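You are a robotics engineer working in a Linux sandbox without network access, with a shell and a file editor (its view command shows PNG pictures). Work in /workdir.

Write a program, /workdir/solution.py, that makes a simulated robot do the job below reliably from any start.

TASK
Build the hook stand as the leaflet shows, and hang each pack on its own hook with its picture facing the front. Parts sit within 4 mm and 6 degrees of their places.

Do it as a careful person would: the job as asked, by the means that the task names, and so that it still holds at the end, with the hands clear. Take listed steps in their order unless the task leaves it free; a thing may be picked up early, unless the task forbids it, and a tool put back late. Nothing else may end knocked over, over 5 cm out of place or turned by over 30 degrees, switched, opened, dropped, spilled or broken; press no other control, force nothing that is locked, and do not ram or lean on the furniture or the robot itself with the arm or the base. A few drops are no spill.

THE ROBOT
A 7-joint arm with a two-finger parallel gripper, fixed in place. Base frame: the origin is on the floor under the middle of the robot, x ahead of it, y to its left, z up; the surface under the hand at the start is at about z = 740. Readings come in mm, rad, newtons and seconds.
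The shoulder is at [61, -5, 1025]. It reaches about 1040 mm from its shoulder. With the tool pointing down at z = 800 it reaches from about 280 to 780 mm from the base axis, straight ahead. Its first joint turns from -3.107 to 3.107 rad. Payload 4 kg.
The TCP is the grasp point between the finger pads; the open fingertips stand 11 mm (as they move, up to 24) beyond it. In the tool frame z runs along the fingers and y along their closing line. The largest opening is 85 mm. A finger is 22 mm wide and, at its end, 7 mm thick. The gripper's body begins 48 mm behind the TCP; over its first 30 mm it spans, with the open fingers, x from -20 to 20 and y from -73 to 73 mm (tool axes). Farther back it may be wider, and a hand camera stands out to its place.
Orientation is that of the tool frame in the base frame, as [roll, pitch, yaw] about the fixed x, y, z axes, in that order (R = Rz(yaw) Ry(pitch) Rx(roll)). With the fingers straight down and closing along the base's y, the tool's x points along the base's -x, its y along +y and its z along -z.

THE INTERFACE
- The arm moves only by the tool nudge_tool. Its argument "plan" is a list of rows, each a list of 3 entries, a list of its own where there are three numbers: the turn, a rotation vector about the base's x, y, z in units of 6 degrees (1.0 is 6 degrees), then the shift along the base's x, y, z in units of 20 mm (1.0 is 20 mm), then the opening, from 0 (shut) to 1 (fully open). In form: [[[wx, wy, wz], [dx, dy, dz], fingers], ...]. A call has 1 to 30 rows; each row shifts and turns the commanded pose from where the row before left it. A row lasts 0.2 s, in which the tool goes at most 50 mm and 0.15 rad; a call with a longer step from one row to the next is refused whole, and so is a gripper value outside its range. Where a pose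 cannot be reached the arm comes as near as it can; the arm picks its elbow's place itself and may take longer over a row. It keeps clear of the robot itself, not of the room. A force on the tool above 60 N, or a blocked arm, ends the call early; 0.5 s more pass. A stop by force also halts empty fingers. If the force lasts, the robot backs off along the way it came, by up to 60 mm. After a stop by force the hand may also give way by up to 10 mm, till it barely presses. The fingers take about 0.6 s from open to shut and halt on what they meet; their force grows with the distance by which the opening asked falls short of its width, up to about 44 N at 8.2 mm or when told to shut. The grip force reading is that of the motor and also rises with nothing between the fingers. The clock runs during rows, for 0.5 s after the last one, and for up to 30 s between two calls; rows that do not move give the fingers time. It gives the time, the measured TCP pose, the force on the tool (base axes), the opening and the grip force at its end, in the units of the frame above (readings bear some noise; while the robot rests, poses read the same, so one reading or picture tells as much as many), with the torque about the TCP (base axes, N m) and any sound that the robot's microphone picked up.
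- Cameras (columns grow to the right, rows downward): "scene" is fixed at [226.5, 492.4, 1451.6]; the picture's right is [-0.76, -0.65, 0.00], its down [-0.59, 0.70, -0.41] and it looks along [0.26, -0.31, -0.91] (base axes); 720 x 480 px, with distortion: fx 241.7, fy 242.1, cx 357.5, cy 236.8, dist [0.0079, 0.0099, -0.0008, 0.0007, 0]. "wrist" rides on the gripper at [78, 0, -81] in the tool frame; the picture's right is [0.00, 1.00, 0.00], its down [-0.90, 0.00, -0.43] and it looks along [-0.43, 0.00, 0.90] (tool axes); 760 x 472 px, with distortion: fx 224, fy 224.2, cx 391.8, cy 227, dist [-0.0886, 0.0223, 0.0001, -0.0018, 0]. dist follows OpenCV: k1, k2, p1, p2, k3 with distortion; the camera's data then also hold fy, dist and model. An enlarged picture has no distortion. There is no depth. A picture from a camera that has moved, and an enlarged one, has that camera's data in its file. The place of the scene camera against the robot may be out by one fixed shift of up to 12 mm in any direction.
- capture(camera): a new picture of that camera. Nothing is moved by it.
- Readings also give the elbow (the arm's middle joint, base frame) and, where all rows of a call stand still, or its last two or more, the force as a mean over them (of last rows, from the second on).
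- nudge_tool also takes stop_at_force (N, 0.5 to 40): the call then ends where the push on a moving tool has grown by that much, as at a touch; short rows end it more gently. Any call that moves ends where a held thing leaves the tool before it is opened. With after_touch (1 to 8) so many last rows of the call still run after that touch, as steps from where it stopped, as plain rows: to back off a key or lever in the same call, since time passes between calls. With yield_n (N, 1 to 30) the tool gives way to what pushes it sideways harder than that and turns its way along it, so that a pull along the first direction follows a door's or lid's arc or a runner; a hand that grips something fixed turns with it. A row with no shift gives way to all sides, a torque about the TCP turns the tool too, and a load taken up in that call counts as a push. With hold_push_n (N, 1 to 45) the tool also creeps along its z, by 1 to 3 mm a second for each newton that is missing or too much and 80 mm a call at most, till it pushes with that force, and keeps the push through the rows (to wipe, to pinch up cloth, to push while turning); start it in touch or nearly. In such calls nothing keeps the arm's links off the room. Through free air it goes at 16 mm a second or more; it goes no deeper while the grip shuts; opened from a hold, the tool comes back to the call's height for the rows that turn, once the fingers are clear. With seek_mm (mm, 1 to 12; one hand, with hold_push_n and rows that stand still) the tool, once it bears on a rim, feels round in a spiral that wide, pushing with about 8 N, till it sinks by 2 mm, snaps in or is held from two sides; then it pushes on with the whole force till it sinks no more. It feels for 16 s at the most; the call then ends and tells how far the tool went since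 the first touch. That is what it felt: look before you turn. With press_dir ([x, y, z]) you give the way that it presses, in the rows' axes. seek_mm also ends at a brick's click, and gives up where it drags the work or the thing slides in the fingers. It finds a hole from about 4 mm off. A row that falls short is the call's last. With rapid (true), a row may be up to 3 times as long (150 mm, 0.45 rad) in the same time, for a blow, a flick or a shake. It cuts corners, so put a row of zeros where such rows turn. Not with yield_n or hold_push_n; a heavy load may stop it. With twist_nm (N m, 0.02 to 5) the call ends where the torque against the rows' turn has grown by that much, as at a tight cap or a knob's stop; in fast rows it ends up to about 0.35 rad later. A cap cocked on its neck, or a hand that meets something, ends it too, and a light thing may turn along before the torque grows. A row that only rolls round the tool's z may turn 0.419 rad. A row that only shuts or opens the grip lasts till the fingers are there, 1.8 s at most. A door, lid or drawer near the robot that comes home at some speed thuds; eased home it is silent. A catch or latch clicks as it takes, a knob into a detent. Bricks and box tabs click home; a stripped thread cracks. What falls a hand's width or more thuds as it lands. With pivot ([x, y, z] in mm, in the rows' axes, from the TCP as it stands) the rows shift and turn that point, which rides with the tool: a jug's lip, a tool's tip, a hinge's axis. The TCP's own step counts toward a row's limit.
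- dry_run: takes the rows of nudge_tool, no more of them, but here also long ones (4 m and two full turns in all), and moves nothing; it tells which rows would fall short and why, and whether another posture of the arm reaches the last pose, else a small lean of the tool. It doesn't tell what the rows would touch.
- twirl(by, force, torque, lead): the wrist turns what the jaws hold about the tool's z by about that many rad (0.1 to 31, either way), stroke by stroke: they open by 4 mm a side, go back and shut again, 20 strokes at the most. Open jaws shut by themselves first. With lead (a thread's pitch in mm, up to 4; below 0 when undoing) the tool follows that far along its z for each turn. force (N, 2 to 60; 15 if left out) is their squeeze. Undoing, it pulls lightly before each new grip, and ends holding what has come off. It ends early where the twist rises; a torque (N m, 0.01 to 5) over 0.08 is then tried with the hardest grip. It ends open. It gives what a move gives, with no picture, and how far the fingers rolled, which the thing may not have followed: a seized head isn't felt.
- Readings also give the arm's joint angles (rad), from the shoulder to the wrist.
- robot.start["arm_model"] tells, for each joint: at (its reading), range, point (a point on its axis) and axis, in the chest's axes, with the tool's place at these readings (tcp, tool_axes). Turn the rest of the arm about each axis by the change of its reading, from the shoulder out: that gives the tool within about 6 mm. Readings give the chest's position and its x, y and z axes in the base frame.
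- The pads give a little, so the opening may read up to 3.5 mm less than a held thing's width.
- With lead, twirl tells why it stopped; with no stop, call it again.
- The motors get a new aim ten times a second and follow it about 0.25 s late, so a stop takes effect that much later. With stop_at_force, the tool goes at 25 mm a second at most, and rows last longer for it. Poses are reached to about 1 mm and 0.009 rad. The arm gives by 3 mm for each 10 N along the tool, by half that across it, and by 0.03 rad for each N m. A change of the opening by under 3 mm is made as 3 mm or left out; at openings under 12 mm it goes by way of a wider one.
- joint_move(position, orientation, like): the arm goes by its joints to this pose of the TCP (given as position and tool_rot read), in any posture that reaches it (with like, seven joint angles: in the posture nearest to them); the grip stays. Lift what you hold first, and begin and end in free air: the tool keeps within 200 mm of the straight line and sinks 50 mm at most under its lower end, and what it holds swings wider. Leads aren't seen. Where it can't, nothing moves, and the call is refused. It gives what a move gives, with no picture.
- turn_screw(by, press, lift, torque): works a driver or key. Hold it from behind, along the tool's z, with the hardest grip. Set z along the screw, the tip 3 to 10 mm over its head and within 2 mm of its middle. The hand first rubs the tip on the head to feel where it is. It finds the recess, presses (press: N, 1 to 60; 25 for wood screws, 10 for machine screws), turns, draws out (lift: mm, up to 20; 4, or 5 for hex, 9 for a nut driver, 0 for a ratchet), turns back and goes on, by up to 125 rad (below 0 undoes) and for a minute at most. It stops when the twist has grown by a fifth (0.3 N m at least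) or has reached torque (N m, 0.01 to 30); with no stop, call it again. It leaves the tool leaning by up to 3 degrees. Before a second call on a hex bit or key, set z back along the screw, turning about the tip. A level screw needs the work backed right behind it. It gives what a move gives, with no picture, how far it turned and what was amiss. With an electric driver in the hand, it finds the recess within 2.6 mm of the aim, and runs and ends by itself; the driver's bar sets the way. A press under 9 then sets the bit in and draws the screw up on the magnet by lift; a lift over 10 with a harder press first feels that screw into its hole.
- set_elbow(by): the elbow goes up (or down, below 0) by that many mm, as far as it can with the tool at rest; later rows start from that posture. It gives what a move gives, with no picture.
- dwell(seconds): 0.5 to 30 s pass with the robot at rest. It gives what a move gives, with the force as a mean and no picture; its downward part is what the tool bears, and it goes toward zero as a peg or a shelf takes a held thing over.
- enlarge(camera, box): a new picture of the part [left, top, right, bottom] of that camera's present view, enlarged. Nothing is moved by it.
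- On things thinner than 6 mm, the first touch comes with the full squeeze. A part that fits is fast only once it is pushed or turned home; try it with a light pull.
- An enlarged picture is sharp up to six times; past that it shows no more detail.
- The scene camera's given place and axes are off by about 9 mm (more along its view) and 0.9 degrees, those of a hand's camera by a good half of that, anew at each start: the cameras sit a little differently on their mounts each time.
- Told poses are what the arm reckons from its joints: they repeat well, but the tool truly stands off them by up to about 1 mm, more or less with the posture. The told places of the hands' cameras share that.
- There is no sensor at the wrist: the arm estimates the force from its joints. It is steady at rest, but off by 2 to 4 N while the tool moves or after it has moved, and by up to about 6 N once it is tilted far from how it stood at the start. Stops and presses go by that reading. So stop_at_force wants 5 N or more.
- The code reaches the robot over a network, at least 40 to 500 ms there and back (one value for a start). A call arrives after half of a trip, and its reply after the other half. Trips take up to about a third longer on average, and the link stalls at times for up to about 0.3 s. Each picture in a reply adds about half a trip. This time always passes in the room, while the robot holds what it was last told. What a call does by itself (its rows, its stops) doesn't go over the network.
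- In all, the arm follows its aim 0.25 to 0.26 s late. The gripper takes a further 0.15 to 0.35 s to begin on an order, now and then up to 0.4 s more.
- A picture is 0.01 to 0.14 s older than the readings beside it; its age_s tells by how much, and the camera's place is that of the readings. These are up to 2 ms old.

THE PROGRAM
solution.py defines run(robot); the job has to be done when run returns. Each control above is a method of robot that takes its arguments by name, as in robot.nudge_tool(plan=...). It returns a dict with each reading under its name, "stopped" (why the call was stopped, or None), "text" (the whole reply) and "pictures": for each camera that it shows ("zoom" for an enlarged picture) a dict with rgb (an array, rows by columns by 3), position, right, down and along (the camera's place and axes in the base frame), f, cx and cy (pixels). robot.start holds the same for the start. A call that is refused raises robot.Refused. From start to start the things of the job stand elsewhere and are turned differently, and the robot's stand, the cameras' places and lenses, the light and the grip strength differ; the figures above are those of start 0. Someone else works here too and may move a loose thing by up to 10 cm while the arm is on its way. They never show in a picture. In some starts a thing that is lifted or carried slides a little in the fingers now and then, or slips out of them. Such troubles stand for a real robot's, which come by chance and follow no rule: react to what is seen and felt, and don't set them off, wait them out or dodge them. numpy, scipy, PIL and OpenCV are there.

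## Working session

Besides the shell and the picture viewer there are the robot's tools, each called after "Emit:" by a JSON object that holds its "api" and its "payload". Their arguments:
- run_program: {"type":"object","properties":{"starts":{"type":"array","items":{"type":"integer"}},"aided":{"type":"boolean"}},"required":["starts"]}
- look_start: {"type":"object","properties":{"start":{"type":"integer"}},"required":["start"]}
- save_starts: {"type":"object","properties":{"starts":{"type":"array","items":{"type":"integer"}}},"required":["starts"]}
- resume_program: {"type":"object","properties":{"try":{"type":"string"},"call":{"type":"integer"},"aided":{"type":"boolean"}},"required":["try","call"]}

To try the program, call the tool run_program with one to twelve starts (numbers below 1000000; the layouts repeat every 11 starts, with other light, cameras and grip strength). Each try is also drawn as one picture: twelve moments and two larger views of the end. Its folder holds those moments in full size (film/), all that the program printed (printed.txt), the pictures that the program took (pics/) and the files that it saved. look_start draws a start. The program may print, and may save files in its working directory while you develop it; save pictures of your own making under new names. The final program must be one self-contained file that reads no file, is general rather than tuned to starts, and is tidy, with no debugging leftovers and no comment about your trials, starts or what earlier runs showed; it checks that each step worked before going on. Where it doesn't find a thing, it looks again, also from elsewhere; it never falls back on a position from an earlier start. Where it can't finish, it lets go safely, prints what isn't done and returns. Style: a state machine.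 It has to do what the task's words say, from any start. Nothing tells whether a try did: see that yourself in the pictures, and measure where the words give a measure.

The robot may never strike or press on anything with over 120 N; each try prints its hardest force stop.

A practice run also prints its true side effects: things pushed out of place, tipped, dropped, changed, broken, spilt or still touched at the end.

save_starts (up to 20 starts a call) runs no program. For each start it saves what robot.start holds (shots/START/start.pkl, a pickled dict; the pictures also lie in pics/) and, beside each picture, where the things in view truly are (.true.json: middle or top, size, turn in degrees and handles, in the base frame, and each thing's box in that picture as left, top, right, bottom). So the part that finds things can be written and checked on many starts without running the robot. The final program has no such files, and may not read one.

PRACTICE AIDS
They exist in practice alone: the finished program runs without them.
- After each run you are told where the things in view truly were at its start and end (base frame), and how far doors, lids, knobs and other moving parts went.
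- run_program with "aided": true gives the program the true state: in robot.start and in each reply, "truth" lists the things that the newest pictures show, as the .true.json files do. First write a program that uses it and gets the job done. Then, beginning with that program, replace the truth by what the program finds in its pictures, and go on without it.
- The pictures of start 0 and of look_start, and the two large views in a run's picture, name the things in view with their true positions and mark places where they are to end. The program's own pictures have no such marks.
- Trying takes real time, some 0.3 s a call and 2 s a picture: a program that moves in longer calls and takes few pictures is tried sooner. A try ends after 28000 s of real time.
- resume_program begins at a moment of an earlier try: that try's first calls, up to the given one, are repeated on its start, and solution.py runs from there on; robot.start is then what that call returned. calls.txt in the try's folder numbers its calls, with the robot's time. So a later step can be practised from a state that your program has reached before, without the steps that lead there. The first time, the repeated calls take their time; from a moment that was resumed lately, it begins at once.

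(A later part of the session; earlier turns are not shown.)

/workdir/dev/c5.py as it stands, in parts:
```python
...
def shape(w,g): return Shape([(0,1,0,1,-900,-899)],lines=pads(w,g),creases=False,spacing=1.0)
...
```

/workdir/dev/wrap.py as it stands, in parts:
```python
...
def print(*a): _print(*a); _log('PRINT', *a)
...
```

```bash
cd /workdir; cat src/d_vision.py src/d_wseek.py
```

```text
# ---------------------------------------------------------------------------- vision

# Hue (degrees), saturation and brightness (share of white) of each colour.
COLOURS = {
    "yellow": ((48, 75), (0.55, 1), (0.45, 9)),
    "red": ((-18, 10), (0.38, 1), (0.15, 9)),
    "blue": ((198, 238), (0.45, 1), (0.12, 9)),
    "green": ((100, 150), (0.45, 1), (0.12, 9)),
    "purple": ((248, 292), (0.35, 1), (0.12, 9)),
    "pine": ((31, 52), (0.15, 0.65), (0.62, 9)),
    "wood": ((12, 42), (0.18, 0.8), (0.2, 0.8)),
    "pale": ((-30, 330), (0, 0.17), (0.55, 9)),
    "steel": ((-30, 330), (0, 0.3), (0.2, 9)),
}
MAP_CELL = 3.0
CHANCE_RATING = 0.35  # what an outline in a wrong place can reach


def sample(image, pixels):
    """Values of the image at a two-dimensional array of pixel positions."""
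    return cv2.remap(image, pixels.astype(np.float32), None, cv2.INTER_LINEAR,
                     borderMode=cv2.BORDER_REPLICATE)


def white_of(pictures):
    """The colour that white things have under this light."""
    rgb = np.vstack([picture.rgb[::4, ::4].reshape(-1, 3) for picture in pictures])
    rgb = rgb[rgb.max(1) < 252]
    return np.median(rgb[rgb.min(1) >= np.percentile(rgb.min(1), 88)], axis=0)


class Picture:
    """An undistorted picture from the hand camera; `hand` lists what hides parts of it."""

    def __init__(self, shot, pose, hand):
        self.rgb, self.pose, self.hand = shot["rgb"], pose, hand
        self.focal, self.centre = shot["f"], np.array([shot["cx"], shot["cy"]])
        self.size = np.array(self.rgb.shape[1::-1])
        self._tones, self._masks = {}, {}

    @property
    def eye(self):
        return self.pose[:3, 3]

    def project(self, points):
        seen = carry(inverse(self.pose), points)
        return self.centre + self.focal * seen[..., :2] / np.maximum(seen[..., 2:], 1.0)

    def inside(self, pixels, margin=4):
        return ((pixels > margin) & (pixels < self.size - 1 - margin)).all(-1)

    def tone(self, blur):
        if blur not in self._tones:
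            self._tones[blur] = cv2.GaussianBlur(np.sqrt(self.rgb + np.float32(4)), (0, 0), blur)
        return self._tones[blur]

    def mask(self, colour, white):
        if colour not in self._masks:
            self._masks[colour] = self._classify(colour, white)
        return self._masks[colour]

    def _classify(self, colour, white):
        balanced = (self.tone(1) ** 2 - 4) / np.float32(white)
        hsv = cv2.cvtColor(np.maximum(balanced, 0), cv2.COLOR_RGB2HSV)
        hsv[..., 0] = (hsv[..., 0] + 30) % 360 - 30
        low, high = np.transpose(COLOURS["wood"])
        bench = hsv[((hsv >= low) & (hsv <= high)).all(2)]
        low, high = np.transpose(COLOURS[colour])
        if colour == "pine" and len(bench):  # yellower and lighter than the bench
            low[[0, 2]] = np.median(bench[:, 0]) + 3.5, np.median(bench[:, 2]) * 1.08
        return ((hsv >= low) & (hsv <= high)).all(2).astype(np.float32)

    def unhidden(self, points, bodies):
        """Indices of the points that are in the picture with nothing in front."""
        index = np.flatnonzero(self.inside(self.project(points)))
        for body in [*bodies, *self.hand]:
            index = index[~body.blocks(self.eye, points[index])]
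        return index


class Camera:
    """Takes enlarged pictures with the hand camera; `place` is its pose in the tool frame."""

    def __init__(self, robot, arm):
        self.robot, self.arm = robot, arm
        shot = robot.start["pictures"]["wrist"]
        told = shift(*shot["position"])
        axes = np.transpose([shot["right"], shot["down"], shot["along"]])
        told[:3, :3] = Rotation.from_matrix(axes).as_matrix()
        self.place = inverse(arm.pose) @ told
        self.lens = np.array([[shot["f"], 0, shot["cx"]], [0, shot["fy"], shot["cy"]], [0, 0, 1]])
        self.distortion = np.array(shot["dist"], float)
        self.size = np.array(shot["rgb"].shape[1::-1])

    def _enlarge(self, seen, margin):
        """The enlarged shot round these points of the camera's frame."""
        seen = np.column_stack([seen[:, :2], np.maximum(seen[:, 2], 20)])
        pixels = cv2.projectPoints(seen, np.zeros(3), np.zeros(3), self.lens, self.distortion)[0]
        pixels = np.clip(pixels[:, 0], 0, self.size)
        size = np.clip(np.ptp(pixels, axis=0) + 2 * margin, self.size / 6, self.size)
        corner = np.clip((pixels.min(0) + pixels.max(0) - size) / 2, 0, self.size - size)
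        reply = self.robot.enlarge(camera="wrist", box=[int(v) for v in (*corner, *corner + size)])
        return reply["pictures"]["zoom"]

    def close_up(self, points, margin=14):
        shot = self._enlarge(carry(inverse(self.arm.pose @ self.place), points), margin)
        return Picture(shot, self.arm.pose @ self.place, [self.arm.hand])

    def wide(self):
        """A picture of the whole field that the fingers leave free."""
        return self.close_up(carry(self.arm.pose @ self.place, grid([0], [-105, 9], [100])), 0)

    def fingers(self):
        """A picture of the open fingers, posed in the tool frame."""
        return Picture(self._enlarge(carry(inverse(self.place), PADS.corners), 24), self.place, [])


class Outline:
    """The edges of a body that a picture should show."""

    on_wire = False
    vagueness = 0.15  # how far, in mm, such a line may be seen from where it is
    least_blur = 0.0

    def __init__(self, picture, body, others, limit=400):
        shape = body.shape
        chosen = shape.on_wire == self.on_wire
        points = carry(body.pose, shape.points[chosen])
        index = picture.unhidden(points, [body, *others])
        stride = max(1, math.ceil(len(index) / limit))
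        index = index[::stride]
        tangents = shape.tangents[chosen][index] @ body.pose[:3, :3].T
        self.picture, self.points = picture, points[index]
        self.pixels = picture.project(self.points)
        ahead = picture.project(self.points + 0.1 * tangents) - self.pixels
        self.along = unit(ahead)
        self.normals = self.along @ [[0, 1], [-1, 0]]
        self.grain = carry(inverse(picture.pose), self.points)[:, 2] / picture.focal
        # Each sample counts by its length on view.  A line against the background counts
        # more than one between two faces, and a printed one counts most.
        sight = unit(self.points - picture.eye)
        backed = np.all([body.blocks(picture.eye, self.points + 60 * sight
                                     + side * unit(np.cross(tangents, sight)))
                         for side in (-0.8, 0.8)], axis=0)
        length = np.linalg.norm(ahead, axis=1) * 10 * self.grain * shape.spacing * stride
        self.weights = length * np.select([shape.printed[chosen][index], backed], [2.5, 0.35], 1)

    def _blur(self, millimetres):
        pixels = max(millimetres, self.least_blur) / np.median(self.grain)
        return 2 ** int(np.clip(np.log2(pixels), 0, 3))

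    def _contrast(self, look, pixels, way, apart):
        return np.linalg.norm(look(pixels + apart * way) - look(pixels - apart * way), axis=2)

    def support(self, motions, tolerance):
        """For each motion of the body, the length of outline that then lies on edges."""
        blur = self._blur(tolerance * 0.7)
        look = functools.partial(sample, self.picture.tone(blur))
        moved = self.points @ motions[:, :3, :3].transpose(0, 2, 1) + motions[:, None, :3, 3]
        pixels = self.picture.project(moved)
        across, along = (self._contrast(look, pixels, way, 1.3 * blur)
                         for way in (self.normals, self.along))
        contrast = np.maximum(across - along, 0)
        return (contrast / (contrast + 1.2) * self.picture.inside(pixels)) @ self.weights

    def offsets(self, reach):
        """How far (mm) the likeliest edge lies from each sample, and how clear it is."""
        def look(pixels):
            return sum(sample(tone, pixels + k * self.along) for k in (-3, -1, 1, 3)) / 4

        blur = self._blur(reach / 3)
        tone = self.picture.tone(blur)
        limit = max(2.5 * blur, reach / np.median(self.grain))
        steps = span(limit + 0.5 * blur, blur / 2)
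        line = self.pixels + steps[:, None, None] * self.normals
        slope = self._contrast(look, line, self.normals, blur).T
        before, here, after, steps = slope[:, :-2], slope[:, 1:-1], slope[:, 2:], steps[1:-1]
        merit = ((here > before) & (here >= after)) * np.minimum(here, 1.5)
        merit = merit * np.exp(-1.5 * (steps / limit) ** 2)
        best = np.arange(len(merit)), merit.argmax(1)
        bend = np.minimum(before[best] - 2 * here[best] + after[best], -1e-6)
        offset = steps[best[1]] + np.clip(0.25 * (before[best] - after[best]) / bend, -1, 1) * blur
        return offset * self.grain, np.clip((here[best] - 0.15) / 0.5, 0, 1) * (merit[best] > 0)

    def slopes(self, frame):
        """How the samples move across their edges with a twist of this frame."""
        camera = self.picture.pose
        skew = -((self.pixels - self.picture.centre) * self.normals).sum(1) / self.picture.focal
        push = np.column_stack([self.normals, skew]) @ camera[:3, :3].T @ frame[:3, :3]
        return np.hstack([push, np.cross(carry(inverse(frame), self.points), push)])


class WireOutline(Outline):
    """The wires of a body; they show as streaks that differ from what lies on either side."""

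    on_wire = True
    vagueness = 0.35
    least_blur = 1.0

    def _contrast(self, look, pixels, way, apart):
        middle, aside = look(pixels), way * np.maximum(3 / self.grain, 2 * apart)[:, None]
        return np.minimum(*(np.linalg.norm(look(pixels + side * aside) - middle, axis=2)
                            for side in (-1, 1)))


def outlines(body, pictures, others, limit=400):
    sorts = (Outline, WireOutline) if body.shape.on_wire.any() else (Outline,)
    found = [sort(picture, body, others, limit) for picture in pictures for sort in sorts]
    return [outline for outline in found if len(outline.points) >= 6]


def agreement(body, pictures, others):
    """The share of the body's outline that lies on edges, and the length on view.

    Lines across count as much as lines along, so a long thing cannot slide unnoticed.
    """
    rated = total = 0.0
    for picture in pictures:
        eased = Body(body.shape, body.pose)
        if len(pictures) > 1:  # far-apart views disagree by a millimetre or two
            refine(eased, shift(*body.middle), np.array([2, 2, 2, 0, 0, 0.01]), [picture],
                   others, (3, 2))
        found, sought = np.eye(2), 2 * np.eye(2)
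        for outline in outlines(eased, [picture], others, 800):
            offset, clarity = outline.offsets(4 * outline.vagueness + 2 * np.median(outline.grain))
            scatter = np.hypot(max(2 * outline.vagueness, body.shape.radius / 240),
                               0.9 * outline.grain)
            hit = clarity * np.exp(-0.5 * (offset / scatter) ** 2)
            found = found + (outline.normals.T * outline.weights * hit) @ outline.normals
            sought = sought + (outline.normals.T * outline.weights) @ outline.normals
        length = np.trace(sought) - 4
        rated += length * math.sqrt(np.linalg.det(found) / np.linalg.det(sought))
        total += length
    return rated / max(total, 1.0), total


def refine(body, frame, freedom, pictures, others, reaches):
    """Draws the body onto the edges by twists of `frame` about as large as `freedom`."""
    prior, total = 1 / (freedom + 1e-6) ** 2, np.zeros(6)
    for reach in reaches:
        rows = [np.zeros((0, 9))]
        for outline in outlines(body, pictures, others):
            offset, clarity = outline.offsets(reach)
            noise = np.hypot(outline.vagueness, 0.5 * outline.grain)
            rows.append(np.column_stack([
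                outline.slopes(frame), offset, np.maximum(reach / 3, 2 * noise),
                clarity * outline.weights / (20 * noise ** 2)]))
        rows = np.vstack(rows)
        slopes, (offset, scale, trust), step = rows[:, :6], rows[:, 6:].T, np.zeros(6)
        for softness in (3, 2, 1.5, 1, 1, 1):
            weight = trust / (1 + ((offset - slopes @ step) / (softness * scale)) ** 2) ** 2
            step = np.linalg.solve((slopes.T * weight) @ slopes + np.diag(prior),
                                   (slopes.T * weight) @ offset - prior * total)
        total += step
        body.pose = frame @ twist(step) @ inverse(frame) @ body.pose


def distinct(twists, support, count, apart):
    """The best supported twists that are no near neighbours of better ones."""
    twists, chosen = twists[np.argsort(-support)], []
    while len(twists) and len(chosen) < count:
        chosen.append(twists[0])
        twists = twists[(np.abs(twists - twists[0]) > apart).any(1)]
    return np.array(chosen)


def locate(body, frame, freedom, pictures, others, rivals=1):
    """Searches round the body's pose for its outline.  Returns the body as found, rated.

    `freedom` gives the shifts (mm) along and the turns (degrees) about the axes of `frame`.
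    The search runs from coarse to fine; `rivals` guesses are followed to the end.
    """
    def motions(twists):
        moves = np.tile(np.eye(4), (len(twists), 1, 1))
        moves[:, :3, :3] = Rotation.from_rotvec(twists[:, 3:]).as_matrix()
        moves[:, :3, 3] = twists[:, :3]
        return frame @ moves @ inverse(frame)

    freedom = np.array([*freedom[:3], *np.radians(freedom[3:])])
    lever = np.linalg.norm(carry(body.pose, body.shape.points) - frame[:3, 3], axis=1).max()
    scales = np.array([1, 1, 1, *[1.5 / lever] * 3])
    step = 0.8
    while np.prod([len(span(f, step * s)) for f, s in zip(freedom, scales)]) > 2500:
        step *= 1.15
    twists = grid(*[span(f, step * s) for f, s in zip(freedom, scales)])
    views = outlines(body, pictures, others, 160)
    while True:
        moves = motions(twists)
        support = sum((view.support(moves, step) for view in views), np.zeros(len(twists)))
        support *= 1 - 0.03 * ((twists / (freedom + 1e-6)) ** 2).sum(1)
        if step <= 1.2:
            break
        step /= 2
        nearby = grid(*[[-step * s, 0, step * s] if f > step * s else [0]
                        for f, s in zip(freedom, scales)])
        best = distinct(twists, support, max(4, 2500 // len(nearby)), 2.5 * step * scales)
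        twists = np.unique((best[:, None] + nearby).reshape(-1, 6).round(6), axis=0)
    guesses = [Body(body.shape, move @ body.pose)
               for move in motions(distinct(twists, support, rivals, 2 * scales))]
    for guess in guesses:
        refine(guess, frame, freedom, pictures, others, (1.5, 1.0, 0.7, 0.5))
        guess.rating, guess.on_view = agreement(guess, pictures, others)
        guess.merit = (guess.rating - CHANCE_RATING) * math.sqrt(guess.on_view)
    return max(guesses, key=lambda guess: guess.merit)


def uncovered(picture, bodies):
    """A mask of the pixels that lie off these bodies."""
    mask = np.ones(picture.rgb.shape[:2], np.float32)
    for body in bodies:
        for box in body.shape.boxes:
            corners = np.int32(picture.project(carry(body.pose, grid(*box))))
            cv2.fillConvexPoly(mask, cv2.convexHull(corners), 0)
        for pixel in np.int32(picture.project(carry(body.pose, body.shape.points))).tolist():
            cv2.circle(mask, pixel, 4, 0, -1)
    return mask


class TopView:
    """A map of the bench, made by laying the pictures onto level planes."""

    def __init__(self, pictures, white):
        self.pictures, self.white = pictures, white
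        eyes = np.array([picture.eye[:2] for picture in pictures])
        self.origin = eyes.min(0) - 400
        xs, ys = (np.arange(a, b, MAP_CELL) for a, b in zip(self.origin, eyes.max(0) + 400))
        self.cells = np.dstack(np.meshgrid(xs, ys))

    def level(self, z):
        return np.dstack([self.cells, np.full(self.cells.shape[:2], z)])

    def share(self, colour, z, known=()):
        """For each cell at this height, the share of its views with the colour or a known body."""
        hits = views = 0.0
        for picture in self.pictures:
            pixels = picture.project(self.level(z))
            seen = picture.inside(pixels, 0)
            mask = np.maximum(picture.mask(colour, self.white), 1 - uncovered(picture, known))
            hits, views = hits + seen * sample(mask, pixels), views + seen
        return np.float32(hits / np.maximum(views, 1))

    def look_up(self, layer, points):
        return sample(layer, (points[None, :, :2] - self.origin) / MAP_CELL)[0]

    def patches(self, colour, z, length, width, count):
        """Poses of the best matches for a level rectangle of this colour."""
        share = self.share(colour, z)
        offsets = span(math.hypot(length, width) / 2 + 18, MAP_CELL)
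        x, y = np.meshgrid(offsets, offsets)
        angles = np.arange(0, 180, min(15, 600 / length))
        matches = []
        for angle in np.radians(angles):
            beyond = np.maximum(np.abs(x * np.cos(angle) + y * np.sin(angle)) - length / 2,
                                np.abs(y * np.cos(angle) - x * np.sin(angle)) - width / 2)
            core, rim = beyond <= 0, (beyond > 3) & (beyond < 15)
            matches.append(cv2.filter2D(share, -1, np.float32(core / core.sum() - rim / rim.sum())))
        best, turned = np.max(matches, 0), np.argmax(matches, 0)
        poses = []
        while len(poses) < count and best.max() > 0.12:
            cell = np.unravel_index(best.argmax(), best.shape)
            poses.append(shift(*self.cells[cell], z) @ turn(Z_AXIS, angles[turned[cell]]))
            best[np.linalg.norm(self.cells - self.cells[cell], axis=2) < 0.6 * length] = 0
        return poses


# ---------------------------------------------------------------------- fallen things

SCAN_CELLS = 15  # cells of the search grid in a shape's radius


def difference(now, then):
    """How much each pixel differs, from 0 to 1, from an earlier picture from the same place."""
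    pixels = np.dstack(np.meshgrid(*map(np.arange, now.size)))
    rays = np.dstack([(pixels - now.centre) / now.focal, np.ones(pixels.shape[:2])])
    rays = rays @ now.pose[:3, :3].T
    ground = now.eye + rays * (TABLE_Z - now.eye[2]) / rays[..., 2:]
    ratio = 2 * np.log(now.tone(1) / sample(then.tone(1), then.project(ground)))
    ratio -= np.median(ratio, axis=(0, 1))
    lighter = ratio.mean(2)
    tinge = np.linalg.norm(ratio - lighter[..., None], axis=2)
    return np.clip(np.max([tinge / 0.12, lighter / 0.25, -lighter / 0.6], axis=0) - 0.6, 0, 1)


class Changes:
    """Where a lost body can be: where it `was`, and where the bench no longer looks as it did."""

    def __init__(self, view, earlier, was):
        self.view = view
        self.masks = [np.ones(now.rgb.shape[:2]) if was.pose is None
                      else np.maximum(difference(now, then), 1 - uncovered(now, [was]))
                      for now, then in zip(view.pictures, earlier.pictures)]

    def hull(self, points, masks, spread):
        """How far all pictures agree on their masks at a two-dimensional array of points."""
        least, views = 1.0, 0
        for picture, mask in zip(self.view.pictures, masks):
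            pixels = picture.project(points)
            seen = picture.inside(pixels)
            values = sample(cv2.dilate(mask, np.ones((2 * spread + 1,) * 2)), pixels)
            least, views = np.minimum(least, np.where(seen, values, 1)), views + seen
        return np.float32(least * (views / len(masks)) ** 2)

    def spots(self, colour, known, apart):
        """Yields the places where something of this colour has appeared, the clearest first."""
        cells, heights = self.view.cells, TABLE_Z + np.array([8, 20, 35, 60, 100, 150])
        masks = [mask * picture.mask(colour, self.view.white) * uncovered(picture, known)
                 for picture, mask in zip(self.view.pictures, self.masks)]
        layers = [cv2.GaussianBlur(self.hull(self.view.level(z), masks, 1), (0, 0), 12 / MAP_CELL)
                  for z in heights]
        best, layer = np.max(layers, 0), np.argmax(layers, 0)
        while best.max() > 0.02:
            cell = np.unravel_index(best.argmax(), best.shape)
            middle = cells[cell]
            for _ in range(6):
                near = np.linalg.norm(cells - middle, axis=2) < apart
                middle = np.average(cells[near], axis=0, weights=best[near])
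            yield np.array([*middle, heights[layer[cell]]])
            best[near] = best[cell] = 0


def edge_tensors(picture, others, points, blur):
    """For each point a matrix M: t M t tells how well a line along t there lies on edges.

    The edges of known bodies are left out.
    """
    grain = np.linalg.norm(points.mean((0, 1)) - picture.eye) / picture.focal
    tone = picture.tone(1 if grain > 0.35 else 2)
    across, down = (np.gradient(tone, axis=axis) / grain for axis in (1, 0))
    field = np.dstack([(across ** 2 - down ** 2).sum(2), 2 * (across * down).sum(2)])
    field = np.float32(field / ((across ** 2 + down ** 2).sum(2, keepdims=True) + 0.25))
    for outline in [line for body in others for line in outlines(body, [picture], others, 2000)]:
        for pixel in np.int32(outline.pixels).tolist():
            cv2.circle(field, pixel, round((3.5 if outline.on_wire else 2.2) / grain), 0, -1)
    pixels = picture.project(points)
    field = sample(cv2.GaussianBlur(field, (0, 0), blur / grain), pixels)
    square, skew = np.moveaxis(field * picture.inside(pixels)[..., None], 2, 0)
    slant = (pixels - picture.centre) / picture.focal
    to_picture = picture.pose[:3, :2].T - slant[..., None] * picture.pose[:3, 2]
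    flat = np.stack([-square, -skew, -skew, square], 2).reshape(*square.shape, 2, 2)
    return np.swapaxes(to_picture, 2, 3) @ flat @ to_picture


def attitudes(shape):
    """Rotations that point the shape's long side every way and roll it about that side."""
    long_side_first = np.roll(np.eye(3), np.ptp(shape.corners, axis=0).argmax(), axis=1)
    angles = [(roll, pitch, yaw) for roll, pitch in grid(np.arange(0, 360, 22.5), span(90, 10))
              for yaw in np.arange(0, 360, 360 / max(1, round(36 * math.cos(math.radians(pitch)))))]
    return Rotation.from_euler("xyz", angles, degrees=True).as_matrix() @ long_side_first


def unlike(shape, rated, apart):
    """Yields bodies at the rated poses, the best first, leaving out near neighbours."""
    given = []
    for _, pose in sorted(rated, key=lambda entry: -entry[0]):
        body = Body(shape, pose)
        if all(body.distance_to(other) > apart for other in given):
            given.append(body)
            yield body


def scan(shape, spot, pictures, others, changes):
    """Bodies near the spot whose edges lie on new edges: in any attitude, and flat on the bench."""
    cell, reach = shape.radius / SCAN_CELLS, SCAN_CELLS
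    floor = max(spot[2] - 2 * shape.radius, TABLE_Z - 2 * cell)
    zs = np.arange(floor, spot[2] + 2 * shape.radius, cell)
    xs, ys = (value + cell * span(2 * reach, 1) for value in spot[:2])
    points = grid(zs, ys, xs)[:, ::-1].reshape(-1, len(xs), 3)
    tensors = sum(edge_tensors(picture, others, points, 0.8 * cell) for picture in pictures)
    changed = changes.hull(points, changes.masks, round(cell / 2)).ravel()
    tensors = ((tensors + 0.1 * np.eye(3)).reshape(-1, 9).T * changed).astype(np.float32, "C")
    chosen = np.linspace(0, len(shape.points) - 1, 96).astype(int)
    local, axes = shape.points[chosen] - shape.middle, np.abs(shape.tangents[chosen]).argmax(1)
    sights = unit(np.array([spot - picture.eye for picture in pictures]))
    anyhow, flat = [], []
    for rotation in attitudes(shape):
        lines = np.float32(np.einsum("ik,jk->kij", rotation, rotation).reshape(3, 9)) @ tensors
        lines = lines.reshape(3, len(zs), len(ys), len(xs))
        offsets = np.round(local @ rotation.T / cell).astype(int)
        middle = np.array([reach, reach, 2 - offsets[:, 2].min()])
        layers = len(zs) - reach - middle[2]
        if layers <= 0:
            continue
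        total = sum(lines[axis, z:z + layers, y:y + 2 * reach + 1, x:x + 2 * reach + 1]
                    for axis, (x, y, z) in zip(axes.tolist(), (offsets + middle).tolist()))
        on_view = (1 - (sights @ rotation) ** 2).sum(0)[axes].sum()
        level = np.abs(rotation[2]).max() > 0.99 and floor < TABLE_Z
        for rated, sums in [(anyhow, total), (flat, total[:1])][:2 if level else 1]:
            x, y, z = middle + np.unravel_index(sums.argmax(), sums.shape)[::-1]
            pose = shift(xs[x], ys[y], zs[z])
            pose[:3, :3] = rotation
            rated.append((sums.max() / math.sqrt(on_view), pose @ shift(*-shape.middle)))
    return [body for rated, count in ((anyhow, 20), (flat, 14))
            for body in itertools.islice(unlike(shape, rated, 4 * cell), count)]
```

```bash
cd /workdir; cat dev/wrap.py dev/lib.py dev/brief.py dev/cover.py dev/ed.py; ls runs/030_start39 | head -50
```

```text
# ======================= development wrapper =======================
import pickle, time, traceback, os
np.set_printoptions(precision=1, suppress=True, linewidth=200)
_LOG = open('log.txt', 'w'); _N = [0]; _TRUTH = {}
_print = print
def _log(*a): _print(*a, file=_LOG, flush=True)
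def print(*a): _print(*a); _log('PRINT', *a)
class _Spy:
    def __init__(s, r): s.r = r; s.start = r.start; s.Refused = r.Refused; s.n = 0; s.t = 0
    def __getattr__(s, name):
        def call(**k):
            rep = getattr(s.r, name)(**k); s.n += 1
            if rep.get('truth'): _TRUTH['t'] = rep['truth']
            if 'position' in rep and name != 'enlarge':
                s.t = rep['time_s']
                T = shift(*rep['position']); T[:3, :3] = Rotation.from_euler('xyz', rep['tool_rot']).as_matrix()
                snd = [l for l in rep['text'].split('\n') if 'sound' in l.lower() or 'hear' in l.lower()]
                _log(f"   #{s.n} t{s.t:.0f} {name[:5]} n{len(k.get('plan', []))} g{k.get('stop_at_force')} p{np.array(rep['position'])} F{np.array(rep['force'])} w{rep['grip_width']} f{rep['finger_force']} dq{np.abs(np.array(rep['joint angles']) - posture(T)[0]).max():.2f} e{ease(T):.0f}", rep['stopped'] or '', *snd)
            return rep
        return call
def _overlay(pic, body, others):
    im = pic.rgb[:, :, ::-1].copy()
    for u in [u for o in outlines(body, [pic], others, 3000) for u in o.pixels]: cv2.circle(im, (int(round(u[0] * 8)), int(round(u[1] * 8))), 7, (255, 255, 0), -1, 8, 3)
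    return im
_WIDE = [0]; _wide = Camera.wide
def _w(self):
    p = _wide(self); _WIDE[0] = p.focal; return p
Camera.wide = _w
_measure = Job.measure
def _m(self, thing, frame, freedom, picture, *a):
    f = _measure(self, thing, frame, freedom, picture, *a); _N[0] += 1
    d = inverse(thing.pose) @ f.pose
    _log(f" {'w' if abs(picture.focal - _WIDE[0]) < 0.01 else 'm'}{_N[0]} {thing.name} r{f.rating:.2f} v{f.on_view:.0f} f{picture.focal:.0f} d{d[:3, 3]} {np.degrees(rotation_between(np.eye(4), d))} at{f.middle}")
    tr = None
    if _TRUTH.get('t'):
        key = {'po': 'post', 'cr': 'crossbar', 'fo': 'foot', 'bl': 'bag clip', 'gr': 'jar label', 'pu': 'sachet', 'ho': 'hook block' if 'block' in thing.name else 'loop hook'}[thing.name[:2]]
        c = sorted([t for t in _TRUTH['t'] if key in t['name']], key=lambda t: np.linalg.norm(f.middle - t['centre']))
        if c:
            tr = c[0]; e = f.middle - tr['centre']
            if abs(picture.focal - _WIDE[0]) > 0.01 or np.abs(e).max() > 5: _log(f"      err{e} tilt {math.degrees(math.acos(min(1, abs(f.pose[2, 2])))):.1f}/{tr['tilt']} yaw {heading(f.pose):.0f}/{tr['yaw']:.0f}")
    others = self.bench.bodies(thing)
    if abs(picture.focal - _WIDE[0]) > 0.01 or f.rating < 0.66:
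        cv2.imwrite(f'm{_N[0]:03d}.jpg', _overlay(picture, f, others), [1, 85])
    names = {id(v): k for k, v in globals().items() if isinstance(v, Shape)}
    if not hasattr(picture, 'tag'):
        picture.tag = _N[0]; cv2.imwrite(f'p{_N[0]:03d}.jpg', picture.rgb[:, :, ::-1], [1, 97])
    pickle.dump(dict(pic=picture.tag, pose=picture.pose, focal=picture.focal, centre=picture.centre, tool=picture.hand[0].pose, width=self.arm.width, name=thing.name, shape=names[id(thing.shape)], guess=thing.pose, found=f.pose, rating=f.rating, frame=frame, freedom=freedom, white=self.bench.white, truth=tr, others=[(names[id(o.shape)], o.pose) for o in others]), open(f'm{_N[0]:03d}.pkl', 'wb'))
    return f
Job.measure = _m
_identify = identify
def identify(part, spot, pictures, others, changes):
    f = _identify(part, spot, pictures, others, changes); _N[0] += 1
    key = {'po': 'post', 'cr': 'crossbar', 'bl': 'bag clip', 'gr': 'jar label', 'pu': 'sachet', 'ho': 'loop hook'}[part.name[:2]]
    tr = sorted([t for t in _TRUTH.get('t', []) if key in t['name']], key=lambda t: np.linalg.norm(spot - t['centre']))[:1]
    _log(f' seek{_N[0]} {part.name} spot {spot} n{len(pictures)}', f and f'r{f.rating:.2f} at {f.middle} tilt {math.degrees(math.acos(np.clip(f.pose[2, 2], -1, 1))):.0f}', [(t['centre'], t['tilt']) for t in tr])
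    cv2.imwrite(f's{_N[0]:03d}.jpg', np.hstack([cv2.resize(_overlay(p, f, others) if f else p.rgb[:, :, ::-1], (570, 354)) for p in pictures]), [1, 85])
    return f
_front = faces_front
def faces_front(*a):
    v = _front(*a); _log(' facing', a[0].name, v); return v
def _wrap(name):
    fn = getattr(Job, name)
    def w(self):
        t0 = time.process_time()
        _log(name.upper(), self.part.name if self.part else '')
        r = fn(self)
        if name == 'choose' and r is State.PUSH: _log('  plan push slot None', self.part.name, self.plan.start[:3, 3], self.plan.end[:3, 3], self.plan.start[:3, 2])
        if name == 'choose' and r in (State.APPROACH, State.CARRY):
            g = self.plan.grasp
            _log(f'  plan {self.part.name} slot {self.plan.slot} lean {math.degrees(math.acos(min(1, abs(g.pose[2, 2])))):.0f} cost {g.cost} w{g.width} open {self.plan.take}/{self.plan.leave}', '' if self.plan.spot is None else f'spot {self.plan.spot[:3, 3]} up {self.plan.spot[2, :3]}')
        if name == 'park' and _TRUTH.get('t'):
            self.camera.wide()
        if name in ('park', 'survey') and _TRUTH.get('t'):
            _log('   TRUE', [(t['name'][:9], [int(v) for v in t['centre']], int(t['yaw']), t['tilt']) for t in _TRUTH['t'] if any(k in t['name'] for k in ('post', 'bar', 'loop', 'pack', 'foot'))])
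        if name == 'calibrate': _log('  place', self.camera.place[:3, 3])
        if name == 'survey':
            _log('  ', [(getattr(b, 'name', 'leaflet'), b.middle.round().tolist(), round(heading(b.pose))) for b in self.bench.bodies() if not getattr(b, 'holder', None)])
            pickle.dump(dict(white=self.view.white, pics=[dict(rgb=cv2.imencode('.jpg', p.rgb, [1, 97])[1], pose=p.pose, focal=p.focal, centre=p.centre, tool=p.hand[0].pose, width=self.arm.width) for p in self.view.pictures], bodies=[(b.name, b.pose, b.holder and b.holder.name, b.slot) for b in (self.bench.foot, self.bench.block, *self.bench.parts)], leaflets=[l.pose for l in self.bench.leaflets], truth=_TRUTH.get('t')), open(f'survey{self.robot.n}.pkl', 'wb'))
        if time.process_time() - t0 > 4: _log(f'  cpu {time.process_time() - t0:.1f}')
        return r
    setattr(Job, name, w)
for _s in State:
    if _s is not State.DONE: _wrap(_s.name.lower())
_FORCED = __FORCED__
_DROPS = {}
_travel = Job.travel
def _t(self, target, watch=False):
    if self.load and watch and self.part.name in _DROPS and self.plan.slot is not None:
        share = _DROPS.pop(self.part.name); paths = self.paths_to(target)
        if paths:
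            path = subdivide([self.arm.aim] + paths[0][1:] + paths[1][1:] + paths[2][1:], 35, 7.5); k = max(1, int(len(path) * share))
            a = self.arm; ask = a.opening; rows = []; chunk = [a.aim] + path[:k + 2]
            for i, (p, q) in enumerate(zip(chunk, chunk[1:])):
                a.opening = ask if i < k - 1 else self.plan.grasp.width + 8; rows.append(a._row(p, q))
            rows += [a._row(chunk[-1], chunk[-1])] * 4
            if len(rows) > 30: self.robot.nudge_tool(plan=rows[:-30][:30])
            a._read(self.robot.nudge_tool(plan=rows[-30:])); a.aim = a.pose.copy(); a.set_opening(ask)
            print(f'FORCED {self.part.name} at {share:.2f} from {carry(a.pose @ self.load.pose, self.part.shape.middle)}'); self.go([])
    return _travel(self, target, watch)
Job.travel = _t
def run(robot):
    rng = np.random.default_rng(int(abs(robot.start['position'][1]) * 10 + robot.start['pictures']['wrist']['rgb'][::50, ::50].sum()))
    for names in [('post 1', 'post 2'), ('crossbar',), ('hook 1', 'hook 2', 'hook 3'), ('blue pack', 'green pack', 'purple pack')]:
        if rng.uniform() < _FORCED: _DROPS[names[rng.integers(len(names))]] = rng.uniform(0.05, 0.95)
    try: Job(_Spy(robot)).run()
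    except Exception: _log(traceback.format_exc()); raise
import pickle,sys,time,glob
_src=''.join(open(f).read() for f in sorted(glob.glob('/workdir/src/*.py')))
exec(compile(_src,'all','exec'))
np.set_printoptions(precision=2,suppress=True,linewidth=180)
def tpose(t,off=(0,0,0)):
    return shift(t['centre'][0],t['centre'][1],t['foot_top_z'][0])@turn(Z_AXIS,t['yaw'])@shift(*off)
def yaw_of(p): return math.degrees(math.atan2(p[1,0],p[0,0]))
def overlay(pic,bodies,others=()):
    im=pic.rgb[:,:,::-1].copy()
    for b in bodies:
        for u in [u for o in outlines(b,[pic],[x for x in list(bodies)+list(others) if x is not b],4000) for u in o.pixels]: cv2.circle(im,(int(round(u[0]*8)),int(round(u[1]*8))),6,(255,255,0),-1,8,3)
    return im
def sheet(ims,cols,sc,out='a'):
    ims=[cv2.resize(i,(int(760*sc),int(473*sc)),interpolation=cv2.INTER_AREA) for i in ims]
    while len(ims)%cols: ims.append(ims[0]*0)
    cv2.imwrite(f'/workdir/v/{out}.jpg',np.vstack([np.hstack(ims[i:i+cols]) for i in range(0,len(ims),cols)]),[1,92])

def load_m(run,n):
    d=pickle.load(open(f'/workdir/runs/{run}/m{n:03d}.pkl','rb'))
    pic=Picture.__new__(Picture); pic.rgb=cv2.imread(f'/workdir/runs/{run}/p{d["pic"]:03d}.jpg')[:,:,::-1].copy()
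    pic.pose=d['pose']; pic.focal=d['focal']; pic.centre=d['centre']; pic.size=np.array(pic.rgb.shape[1::-1]); pic._tones={}; pic._masks={}
    pic.hand=[hand_at(d['tool'],min(85,d['width']))]
    d['body']=Body(globals()[d['shape']],d['guess']); d['oth']=[Body(globals()[n],p) for n,p in d['others']]; d['picture']=pic
    return d
def remeasure(run,ns,show=True,cols=3,sc=0.62):
    ims=[]
    for n in ns:
        d=load_m(run,n); t0=time.time(); f=locate(d['body'],d['frame'],d['freedom'],[d['picture']],d['oth']); e=inverse(d['guess'])@f.pose
        print(n,d['name'],f'old {d["rating"]:.2f} new {f.rating:.2f} v{f.on_view:.0f}',e[:3,3].round(1),np.degrees(rotation_between(np.eye(4),e)).round(1),f.middle.round(1),f'{time.time()-t0:.2f}s')
        ims.append(overlay(d['picture'],[f],d['oth']))
    if show: sheet(ims,cols,sc)
def unpack(d,mount=np.eye(4)):
    p=Picture.__new__(Picture); p.rgb=cv2.imdecode(d['rgb'],1); p.pose=d['pose']@mount; p.focal=d['focal']; p.centre=d['centre']; p.size=np.array(p.rgb.shape[1::-1]); p._tones={}; p._masks={}
    p.hand=[hand_at(d['tool'],min(85,d['width']))]; return p
import json
def _told(j):
    T=shift(*j['position']); T[:3,:3]=Rotation.from_matrix(np.transpose([j['right'],j['down'],j['along']])).as_matrix(); return T
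def _zooms(run): return sorted(glob.glob(f'/workdir/runs/{run}/pics/*_zoom.json'))
def _file(run,call):
    calls=[int(l.split()[0]) for l in open(f'/workdir/runs/{run}/calls.txt') if 'enlarge' in l]; return _zooms(run)[calls.index(call)]
def mount_of(run):
    f=sorted(glob.glob(f'/workdir/runs/{run}/survey*.pkl'),key=lambda s:int(s.split('survey')[-1][:-4]))[0]; n=int(f.split('survey')[-1][:-4])
    p=pickle.load(open(f,'rb'))['pics'][-1]; j=json.load(open(_file(run,n))); assert abs(j['f']-p['focal'])<0.1
    return inverse(_told(j))@p['pose'], inverse(p['tool'])@p['pose']
def load_pic(run,n,width=85):
    m,place=mount_of(run); f=_file(run,n); j=json.load(open(f))
    j['rgb']=cv2.imread(f[:-4]+'png')[:,:,::-1].copy(); pose=_told(j)@m
    return Picture(j,pose,[hand_at(pose@inverse(place),width)])
def load_survey(run,n):
    D=pickle.load(open(f'/workdir/runs/{run}/survey{n}.pkl','rb')); B=Bench(); names={t.name:t for t in B.things}
    for name,pose,holder,slot in D['bodies']:
        t=names[name]; t.pose=pose; t.holder=names.get(holder); t.slot=slot; t.home=t.holder is B.foot
    B.leaflets=[Body(LEAFLET,p) for p in D['leaflets']]; B.white=D['white']; B.view=TopView([unpack(p) for p in D['pics']],D['white']); B.truth=D['truth']
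    return B
import sys,re,glob,ast,numpy as np,math
def final(line):
    T=ast.literal_eval(line.split('TRUE')[1].strip()); f=[t for t in T if t[0].startswith('stand')]
    if not f: return 'no foot in view'
    f=f[0]; a=math.radians(f[2]); out=[]
    for t in T:
        if t is f: continue
        d=np.array(t[1][:2])-f[1][:2]; x=d@[math.cos(a),math.sin(a)]; y=d@[-math.sin(a),math.cos(a)]
        out.append(f"{t[0][:2]}({x:.0f},{y:.0f},{t[1][2]-740} y{(t[2]-f[2]+45)%(90 if t[0][:2]=='sq' else 180 if t[0][:2]=='cr' else 360)-45} t{t[3]})")
    return ' '.join(sorted(out))
for run in sys.argv[1:]:
  for d in sorted(glob.glob(f'/workdir/runs/{run}*')):
    try: L=open(d+'/log.txt').read().split('\n')
    except Exception: continue
    print('=====',d.split('/')[-1]); state=''; last=None; plans=[]
    for i,l in enumerate(L):
        if re.match('[A-Z_]+ ',l) and not l.startswith('PRINT'): state=l
        say=False
        if l.startswith('PRINT') or l.startswith(' seek') or l.startswith('Traceback'): say=True
        m=re.match(r' ([mw])\d+ .* r([\d.]+) v\d+ f\d+ d\[(.*?)\] \[(.*?)\]',l)
        if m:
            dd=np.array(m[3].split(),float); rr=np.array(m[4].split(),float)
            say=float(m[2])<0.7 or np.abs(dd).max()>5 or np.abs(rr).max()>5
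            if L[i+1].strip().startswith('err'):
                e=np.array(re.search(r'err\[(.*?)\]',L[i+1])[1].split(),float)
                say=say or np.abs(e).max()>2.6
                l=l.split(' at[')[0]+' '+L[i+1].strip()
        m=re.match(r'   #\d+ .* F\[(.*?)\] w.* dq([\d.]+) e(-?\d+) (.*)',l)
        if m: say=np.abs(np.array(m[1].split(),float)).max()>11 or m[4].strip()!='' or float(m[2])>1.2; l=l.split('; the comm')[0]
        if l.startswith('  plan') and 'slot None' in l: say=True
        if l.startswith('  cpu') and float(l.split()[1])>25: say=True
        if 'TRUE' in l: last=l
        if say: print(f'[{state.strip()}]',re.sub(' +',' ',l)[:200])
    if last: print('END',final(last))
exec(open('/workdir/dev/t7.py').read().split("if __name__")[0])
from scipy.spatial import ConvexHull
COM={id(POST):(0,0,0),id(BAR):(0,0,12),id(PACK):(0,0,38),id(HOOK):(0,-12,-17)}
def rests(shape):
    H=ConvexHull(shape.points); com=np.array(COM[id(shape)],float); rng=np.random.default_rng(0); out=[]
    for d in unit(rng.normal(size=(150,3))):
        for k in range(400):
            h=(shape.points[H.vertices]-com)@d; w=np.exp((h-h.max())/0.15); p=(w@(shape.points[H.vertices]-com))/w.sum()
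            d=unit(d-0.004*unit(p-(p@d)*d)*min(1,np.linalg.norm(p-(p@d)*d))*(6 if k<300 else 0.5))
        out.append(d if shape is HOOK else np.eye(3)[np.abs(d).argmax()]*np.sign(d[np.abs(d).argmax()]))
    return out
RESTS={}
def fallen(part,xy,rng,B):
    if id(part.shape) not in RESTS: RESTS[id(part.shape)]=rests(part.shape)
    for _ in range(200):
        d=RESTS[id(part.shape)][rng.integers(150)]; T=np.eye(4); T[:3,:3]=Rotation.align_vectors([[0,0,-1]],[d])[0].as_matrix()
        b=Body(part.shape,turn(Z_AXIS,rng.uniform(0,360))@T); at=xy+rng.normal(size=2)*35
        b.pose=shift(*(at-b.middle[:2]),TABLE_Z-b.lowest)@b.pose
        loc=carry(inverse(B.foot.pose),b.middle)
        if abs(loc[0])<120 and abs(loc[1])<45: b.pose=shift(z=10.05)@b.pose
        wood=B.view.look_up(B.view.wood,b.corners)
        if all(b.clearance(o)>=0 for o in B.bodies(part)) and B.view.look_up(B.view.share('wood',TABLE_Z,B.bodies()),b.middle[None])>0.5: return b.pose,d
    return None,None
def samples():
    out=[]
    for s in range(11):
        B=bench_of(s); B.view.wood=B.view.share('wood',TABLE_Z); Pl=Planner(B); rng=np.random.default_rng(s)
        if not Pl.reach_test()(B.foot.pose,6):
            g=Pl.foot_goal(B.bodies(B.foot))
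            for k in range(2): B.move(B.foot,Pl.drag(g).spot)
        for step in B.steps:
            for k in range(len(step)):
                parts=sorted([p for p in step if not p.home],key=lambda p:(p.slot!=1,radius_of(p.middle)))
                plan=None
                for part in parts:
                    plan=Pl.fitting(part)
                    if plan: break
                slot=plan.slot if plan else B.free_slots(part)[0]; goal=B.place(part.kind,slot)
                a,b=part.middle[:2],Body(part.shape,B.way_to(goal,part.kind)[0]).middle[:2]
                for j in range(3):
                    u=np.clip(rng.uniform(-0.25,1.25),0,1); pose,d=fallen(part,a+u*(b-a),rng,B)
                    if pose is not None:
                        out.append(dict(s=s,name=part.name,u=u,down=d,state=[(t.name,pose if t is part else t.pose,None if t is part else t.holder and t.holder.name,t.slot,t.home) for t in B.things]))
                part.pose=goal; part.slot=slot; part.holder=B.foot; part.home=True
    return out
_B={}
def restore(c):
    if c['s'] not in _B: _B[c['s']]=bench_of(c['s'])
    B=_B[c['s']]; N={t.name:t for t in B.things}
    for n,p,h,slot,home in c['state']:
        t=N[n]; t.pose=p; t.holder=N.get(h); t.slot=slot; t.home=home; t.tries=0; t.facing_known=True
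    N[c['name']].tries=1
    if not hasattr(B,'first'): B.first=[Body(t.shape,t.pose) for t in bench_of(c['s']).bodies()]
    for p in B.view.pictures:
        if not hasattr(p,'fixed'): p._masks['wood']=np.maximum(p.mask('wood',B.view.white),1-uncovered(p,B.first)); p.fixed=1
    return B,N[c['name']]
def routes(B,part,plan,Pl):
    g=plan.grasp; w=Pl.way_in(part,plan.slot,plan.spot); out=B.way_out(part)[0]@plan.twin; pose=part.pose@plan.twin
    a=route(around(bearing(B.foot.middle),440,1100)@HALF_TURN@POINT_DOWN,pose@g.pose@shift(z=-BACK_OFF),Cargo(plan.take,None),B.bodies())
    b=route(out@g.pose,w[0]@g.pose,Cargo(g.width,Body(part.shape,inverse(g.pose))),B.bodies(part))
    return ('' if a else '!hover')+('' if b else '!carry')
def chain(c):
    B,lost=restore(c); line=[]
    for t in B.things: t.urgent=t is lost
    job=Job.__new__(Job); job.bench=B; job.planner=Pl=Planner(B); job.view=B.view; job.load=None; B.foot.tries=9
    wanted=[p for p in B.parts if p.home]+[lost]
    for k in range(24):
        if all(p.home for p in wanted): return line
        state=job.choose(); part=job.part; plan=job.plan if part else None; tag='' if part is lost or not part else part.name[:2]+':'
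        if state is State.STRAIGHTEN: return line+['NONE']
        if state is State.PUSH:
            d=plan.end[:3,3]-plan.start[:3,3]; part.pose=shift(*(d-7*unit(d)))@part.pose; low=Body(part.shape,shift(z=TABLE_Z-part.lowest)@part.pose)
            if low.clearance(B.foot)>0: part.pose=low.pose
            part.tries+=1; line.append(tag+'push'); continue
        part.pose=part.pose@inverse(plan.twin)
        line.append(tag+('fit' if plan.slot is not None else 'down')+routes(B,part,plan,Pl))
        part.urgent=False; part.pose=Pl.way_in(part,plan.slot,plan.spot)[-1]; part.home=plan.slot is not None; part.holder=B.foot if part.home else None
        if part.home: part.slot=plan.slot
        if part.kind is HOOK_KIND and abs(part.pose[2,1]+0.927)<0.01: part.pose=part.pose@turn(X_AXIS,22); part.pose=shift(z=TABLE_Z-part.lowest)@part.pose; line.append('topple')
    return line+['LOOP']
if __name__=='__main__':
    if sys.argv[1]=='make': S=samples(); pickle.dump(S,open('/workdir/dev/cover.pkl','wb')); print(len(S)); sys.exit()
    S=pickle.load(open('/workdir/dev/cover.pkl','rb')); idx=range(int(sys.argv[1]),len(S),2) if len(sys.argv)==2 else map(int,sys.argv[2:])
    for i in idx:
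        c=S[i]; t0=time.time(); r=chain(c); B,part=restore(c)
        print(i,c['s'],c['name'],'>'.join(r),f"r{radius_of(part.middle):.0f}",'down',c['down'].round(1),'foot',carry(inverse(B.foot.pose),part.middle).round(),'near',[(getattr(o,'name','leaf'),round(part.clearance(o))) for o in B.bodies(part) if part.clearance(o)<20],f'{time.time()-t0:.0f}s',flush=True)
def sub(path, old, new):
    s=open(path).read(); assert s.count(old)==1,(path,old,s.count(old)); open(path,'w').write(s.replace(old,new))
def between(path,a,b):
    s=open(path).read(); i=s.index(a); return s[i:s.index(b,i)]
A,B_,C_,V,W,P,F,J=['/workdir/src/'+n+'.py' for n in 'a_poses b_shapes c_arm d_vision d_wseek e_parts f_planner g_job'.split()]
calls.txt
film.png
log.txt
m001.pkl
m002.pkl
m003.jpg
m003.pkl
m004.jpg
m004.pkl
m006.pkl
m007.pkl
m008.pkl
m009.pkl
m010.pkl
m011.pkl
m012.jpg
m012.pkl
m013.jpg
m013.pkl
m014.pkl
m015.jpg
m015.pkl
m016.jpg
m016.pkl
m017.jpg
m017.pkl
m018.jpg
m018.pkl
m019.jpg
m019.pkl
m020.jpg
m020.pkl
m021.pkl
m022.pkl
m023.pkl
m024.jpg
m024.pkl
m025.jpg
m025.pkl
m026.jpg
m026.pkl
m027.jpg
m027.pkl
m028.pkl
m029.pkl
m030.jpg
m030.pkl
m031.pkl
m032.jpg
m032.pkl
```

```bash
cd /workdir; ls runs/030_start39/ | grep -E '^(s0|s1|survey)' | tr '\n' ' '; grep -n -E 'seek|FORCED|plan push|slot None' runs/030_start39/log.txt | cut -c1-200 | head -40; wc -l /tmp/cov*.txt
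```

```text
s005.jpg s034.jpg s049.jpg s050.jpg s051.jpg s053.jpg s054.jpg s055.jpg s056.jpg s066.jpg s069.jpg s070.jpg s071.jpg s072.jpg s075.jpg s078.jpg s081.jpg s082.jpg s083.jpg s084.jpg s087.jpg s090.jpg s092.jpg s093.jpg s094.jpg s095.jpg s097.jpg s099.jpg s100.jpg s101.jpg s102.jpg s150.jpg survey13.pkl survey139.pkl survey163.pkl survey196.pkl survey263.pkl survey286.pkl survey29.pkl survey334.pkl survey357.pkl survey380.pkl survey430.pkl survey453.pkl survey477.pkl survey530.pkl survey554.pkl survey606.pkl survey710.pkl survey95.pkl 33:PRINT FORCED post 1 at 0.21 from [ 582.3  315.5 1010.2]
49: seek5 post 1 spot [607.  231.9 775. ] n3 r0.76 at [605.8 212.8 765.2] tilt 77 [([606.0, 213.0, 764.0], 103)]
146:PRINT FORCED crossbar at 0.37 from [260.  475.4 954.3]
159: seek34 crossbar spot [272.9 464.3 760. ] n3 r0.80 at [243.8 468.3 752.3] tilt 2 [([243.0, 468.0, 752.0], 0)]
217:PRINT FORCED hook 3 at 0.65 from [473.3 355.7 956.8]
233: seek49 hook 3 spot [585.  358.1 748. ] n3 r0.73 at [584.5 358.6 777.2] tilt 91 [([585.0, 359.0, 778.0], 90)]
236:  plan push slot None hook 3 [673.  267.4 781.1] [656.2 281.6 781.1] [ 0.6 -0.3 -0.8]
261: seek50 hook 3 spot [289.7 385.2 748. ] n3 None [([490.0, 256.0, 771.0], 1)]
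268: seek51 hook 3 spot [584.3 358.5 748. ] n3 r0.75 at [583.4 360.7 777.1] tilt 91 [([584.0, 361.0, 778.0], 90)]
271:  plan push slot None hook 3 [642.  383.1 767.9] [607.3 370.4 767.9] [-0.  0. -1.]
297: seek53 hook 3 spot [550.  345.3 748. ] n3 r0.71 at [549.2 345.4 777.3] tilt 90 [([549.0, 346.0, 778.0], 90)]
304: seek54 hook 3 spot [445.5 218.6 748. ] n3 None [([490.0, 256.0, 771.0], 1)]
311: seek55 hook 3 spot [297.5 377.4 748. ] n3 None [([490.0, 256.0, 771.0], 1)]
318: seek56 hook 3 spot [258.9 410.8 748. ] n3 None [([490.0, 256.0, 771.0], 1)]
321:  plan crossbar slot None lean 0 cost 0.0 w8 open 30/30 spot [298.3 387.6 740. ] up [0. 0. 1.]
352:  plan push slot None hook 3 [513.6 328.4 777.9] [530.5 342.5 777.9] [-0. -0. -1.]
378: seek66 hook 3 spot [549.6 345.5 748. ] n3 r0.73 at [549.  345.3 777.4] tilt 90 [([549.0, 346.0, 778.0], 90)]
381:  plan push slot None hook 3 [513.2 328.2 777.9] [530.1 342.3 777.9] [-0. -0. -1.]
407: seek69 hook 3 spot [549.6 345.2 748. ] n3 r0.70 at [548.9 345.3 777.2] tilt 90 [([549.0, 346.0, 778.0], 90)]
414: seek70 hook 3 spot [443.9 221.7 748. ] n3 None [([491.0, 256.0, 771.0], 1)]
421: seek71 hook 3 spot [278.  386.9 748. ] n3 None [([491.0, 256.0, 771.0], 1)]
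428: seek72 hook 3 spot [465.5 181.2 775. ] n3 None [([491.0, 256.0, 771.0], 1)]
431:  plan push slot None hook 3 [513.4 328.4 777.9] [530.3 342.5 777.9] [-0. -0. -1.]
455: seek75 hook 3 spot [549.4 345.4 760. ] n3 r0.75 at [549.4 345.7 777.1] tilt 89 [([549.0, 346.0, 778.0], 90)]
458:  plan push slot None hook 3 [513.5 328.4 777.9] [530.3 342.6 777.9] [-0. -0. -1.]
484: seek78 hook 3 spot [548.8 345.  748. ] n3 r0.74 at [547.1 344.4 776.9] tilt 91 [([548.0, 345.0, 778.0], 90)]
487:  plan push slot None hook 3 [512.6 327.9 777.9] [529.5 342.  777.9] [-0. -0. -1.]
513: seek81 hook 3 spot [548.2 344.4 748. ] n3 r0.72 at [546.8 344.4 776.7] tilt 92 [([547.0, 345.0, 778.0], 90)]
520: seek82 hook 3 spot [447.8 214.8 748. ] n3 None [([491.0, 256.0, 770.0], 2)]
527: seek83 hook 3 spot [281.7 383.6 760. ] n3 None [([491.0, 256.0, 770.0], 2)]
534: seek84 hook 3 spot [614.8 305.9 775. ] n3 None [([541.0, 286.0, 771.0], 2)]
537:  plan push slot None hook 3 [512.9 328.1 777.9] [529.8 342.2 777.9] [-0. -0. -1.]
563: seek87 hook 3 spot [548.1 344.5 748. ] n3 r0.74 at [546.4 344.7 777. ] tilt 91 [([547.0, 345.0, 778.0], 90)]
566:  plan push slot None hook 3 [511.2 326.8 777.9] [528.1 341.  777.9] [-0. -0. -1.]
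592: seek90 hook 3 spot [548.1 343.6 748. ] n3 r0.74 at [546.1 343.7 777.3] tilt 91 [([546.0, 344.0, 778.0], 90)]
595:  plan push slot None hook 3 [514.5 335.3 780.1] [531.3 349.4 780.1] [ 0.3  0.  -0.9]
621: seek92 hook 3 spot [548.2 344.  748. ] n3 r0.72 at [547.5 345.7 777.8] tilt 90 [([548.0, 344.0, 778.0], 90)]
628: seek93 hook 3 spot [447.7 214.4 748. ] n3 None [([491.0, 256.0, 771.0], 1)]
636: seek94 hook 3 spot [ 87.1 484.9 748. ] n3 None [([491.0, 256.0, 771.0], 1)]
644: seek95 hook 3 spot [613.3 301.7 775. ] n3 None [([541.0, 286.0, 771.0], 0)]
  149 /tmp/cov0.txt
   62 /tmp/cov1.txt
  211 total
```

```bash
cd /workdir; python3 -c "
import cv2,numpy as np,glob
fs=sorted(glob.glob('runs/030_start39/s0*.jpg'))
print(fs)
ims=[cv2.imread(f) for f in fs if f[-7:-4] in ('049','053')]
w=max(i.shape[1] for i in ims)
ims=[np.pad(i,((0,0),(0,w-i.shape[1]),(0,0))) for i in ims]
cv2.imwrite('v/a.jpg',np.vstack(ims))"
```

```text
['runs/030_start39/s005.jpg', 'runs/030_start39/s034.jpg', 'runs/030_start39/s049.jpg', 'runs/030_start39/s050.jpg', 'runs/030_start39/s051.jpg', 'runs/030_start39/s053.jpg', 'runs/030_start39/s054.jpg', 'runs/030_start39/s055.jpg', 'runs/030_start39/s056.jpg', 'runs/030_start39/s066.jpg', 'runs/030_start39/s069.jpg', 'runs/030_start39/s070.jpg', 'runs/030_start39/s071.jpg', 'runs/030_start39/s072.jpg', 'runs/030_start39/s075.jpg', 'runs/030_start39/s078.jpg', 'runs/030_start39/s081.jpg', 'runs/030_start39/s082.jpg', 'runs/030_start39/s083.jpg', 'runs/030_start39/s084.jpg', 'runs/030_start39/s087.jpg', 'runs/030_start39/s090.jpg', 'runs/030_start39/s092.jpg', 'runs/030_start39/s093.jpg', 'runs/030_start39/s094.jpg', 'runs/030_start39/s095.jpg', 'runs/030_start39/s097.jpg', 'runs/030_start39/s099.jpg']
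```

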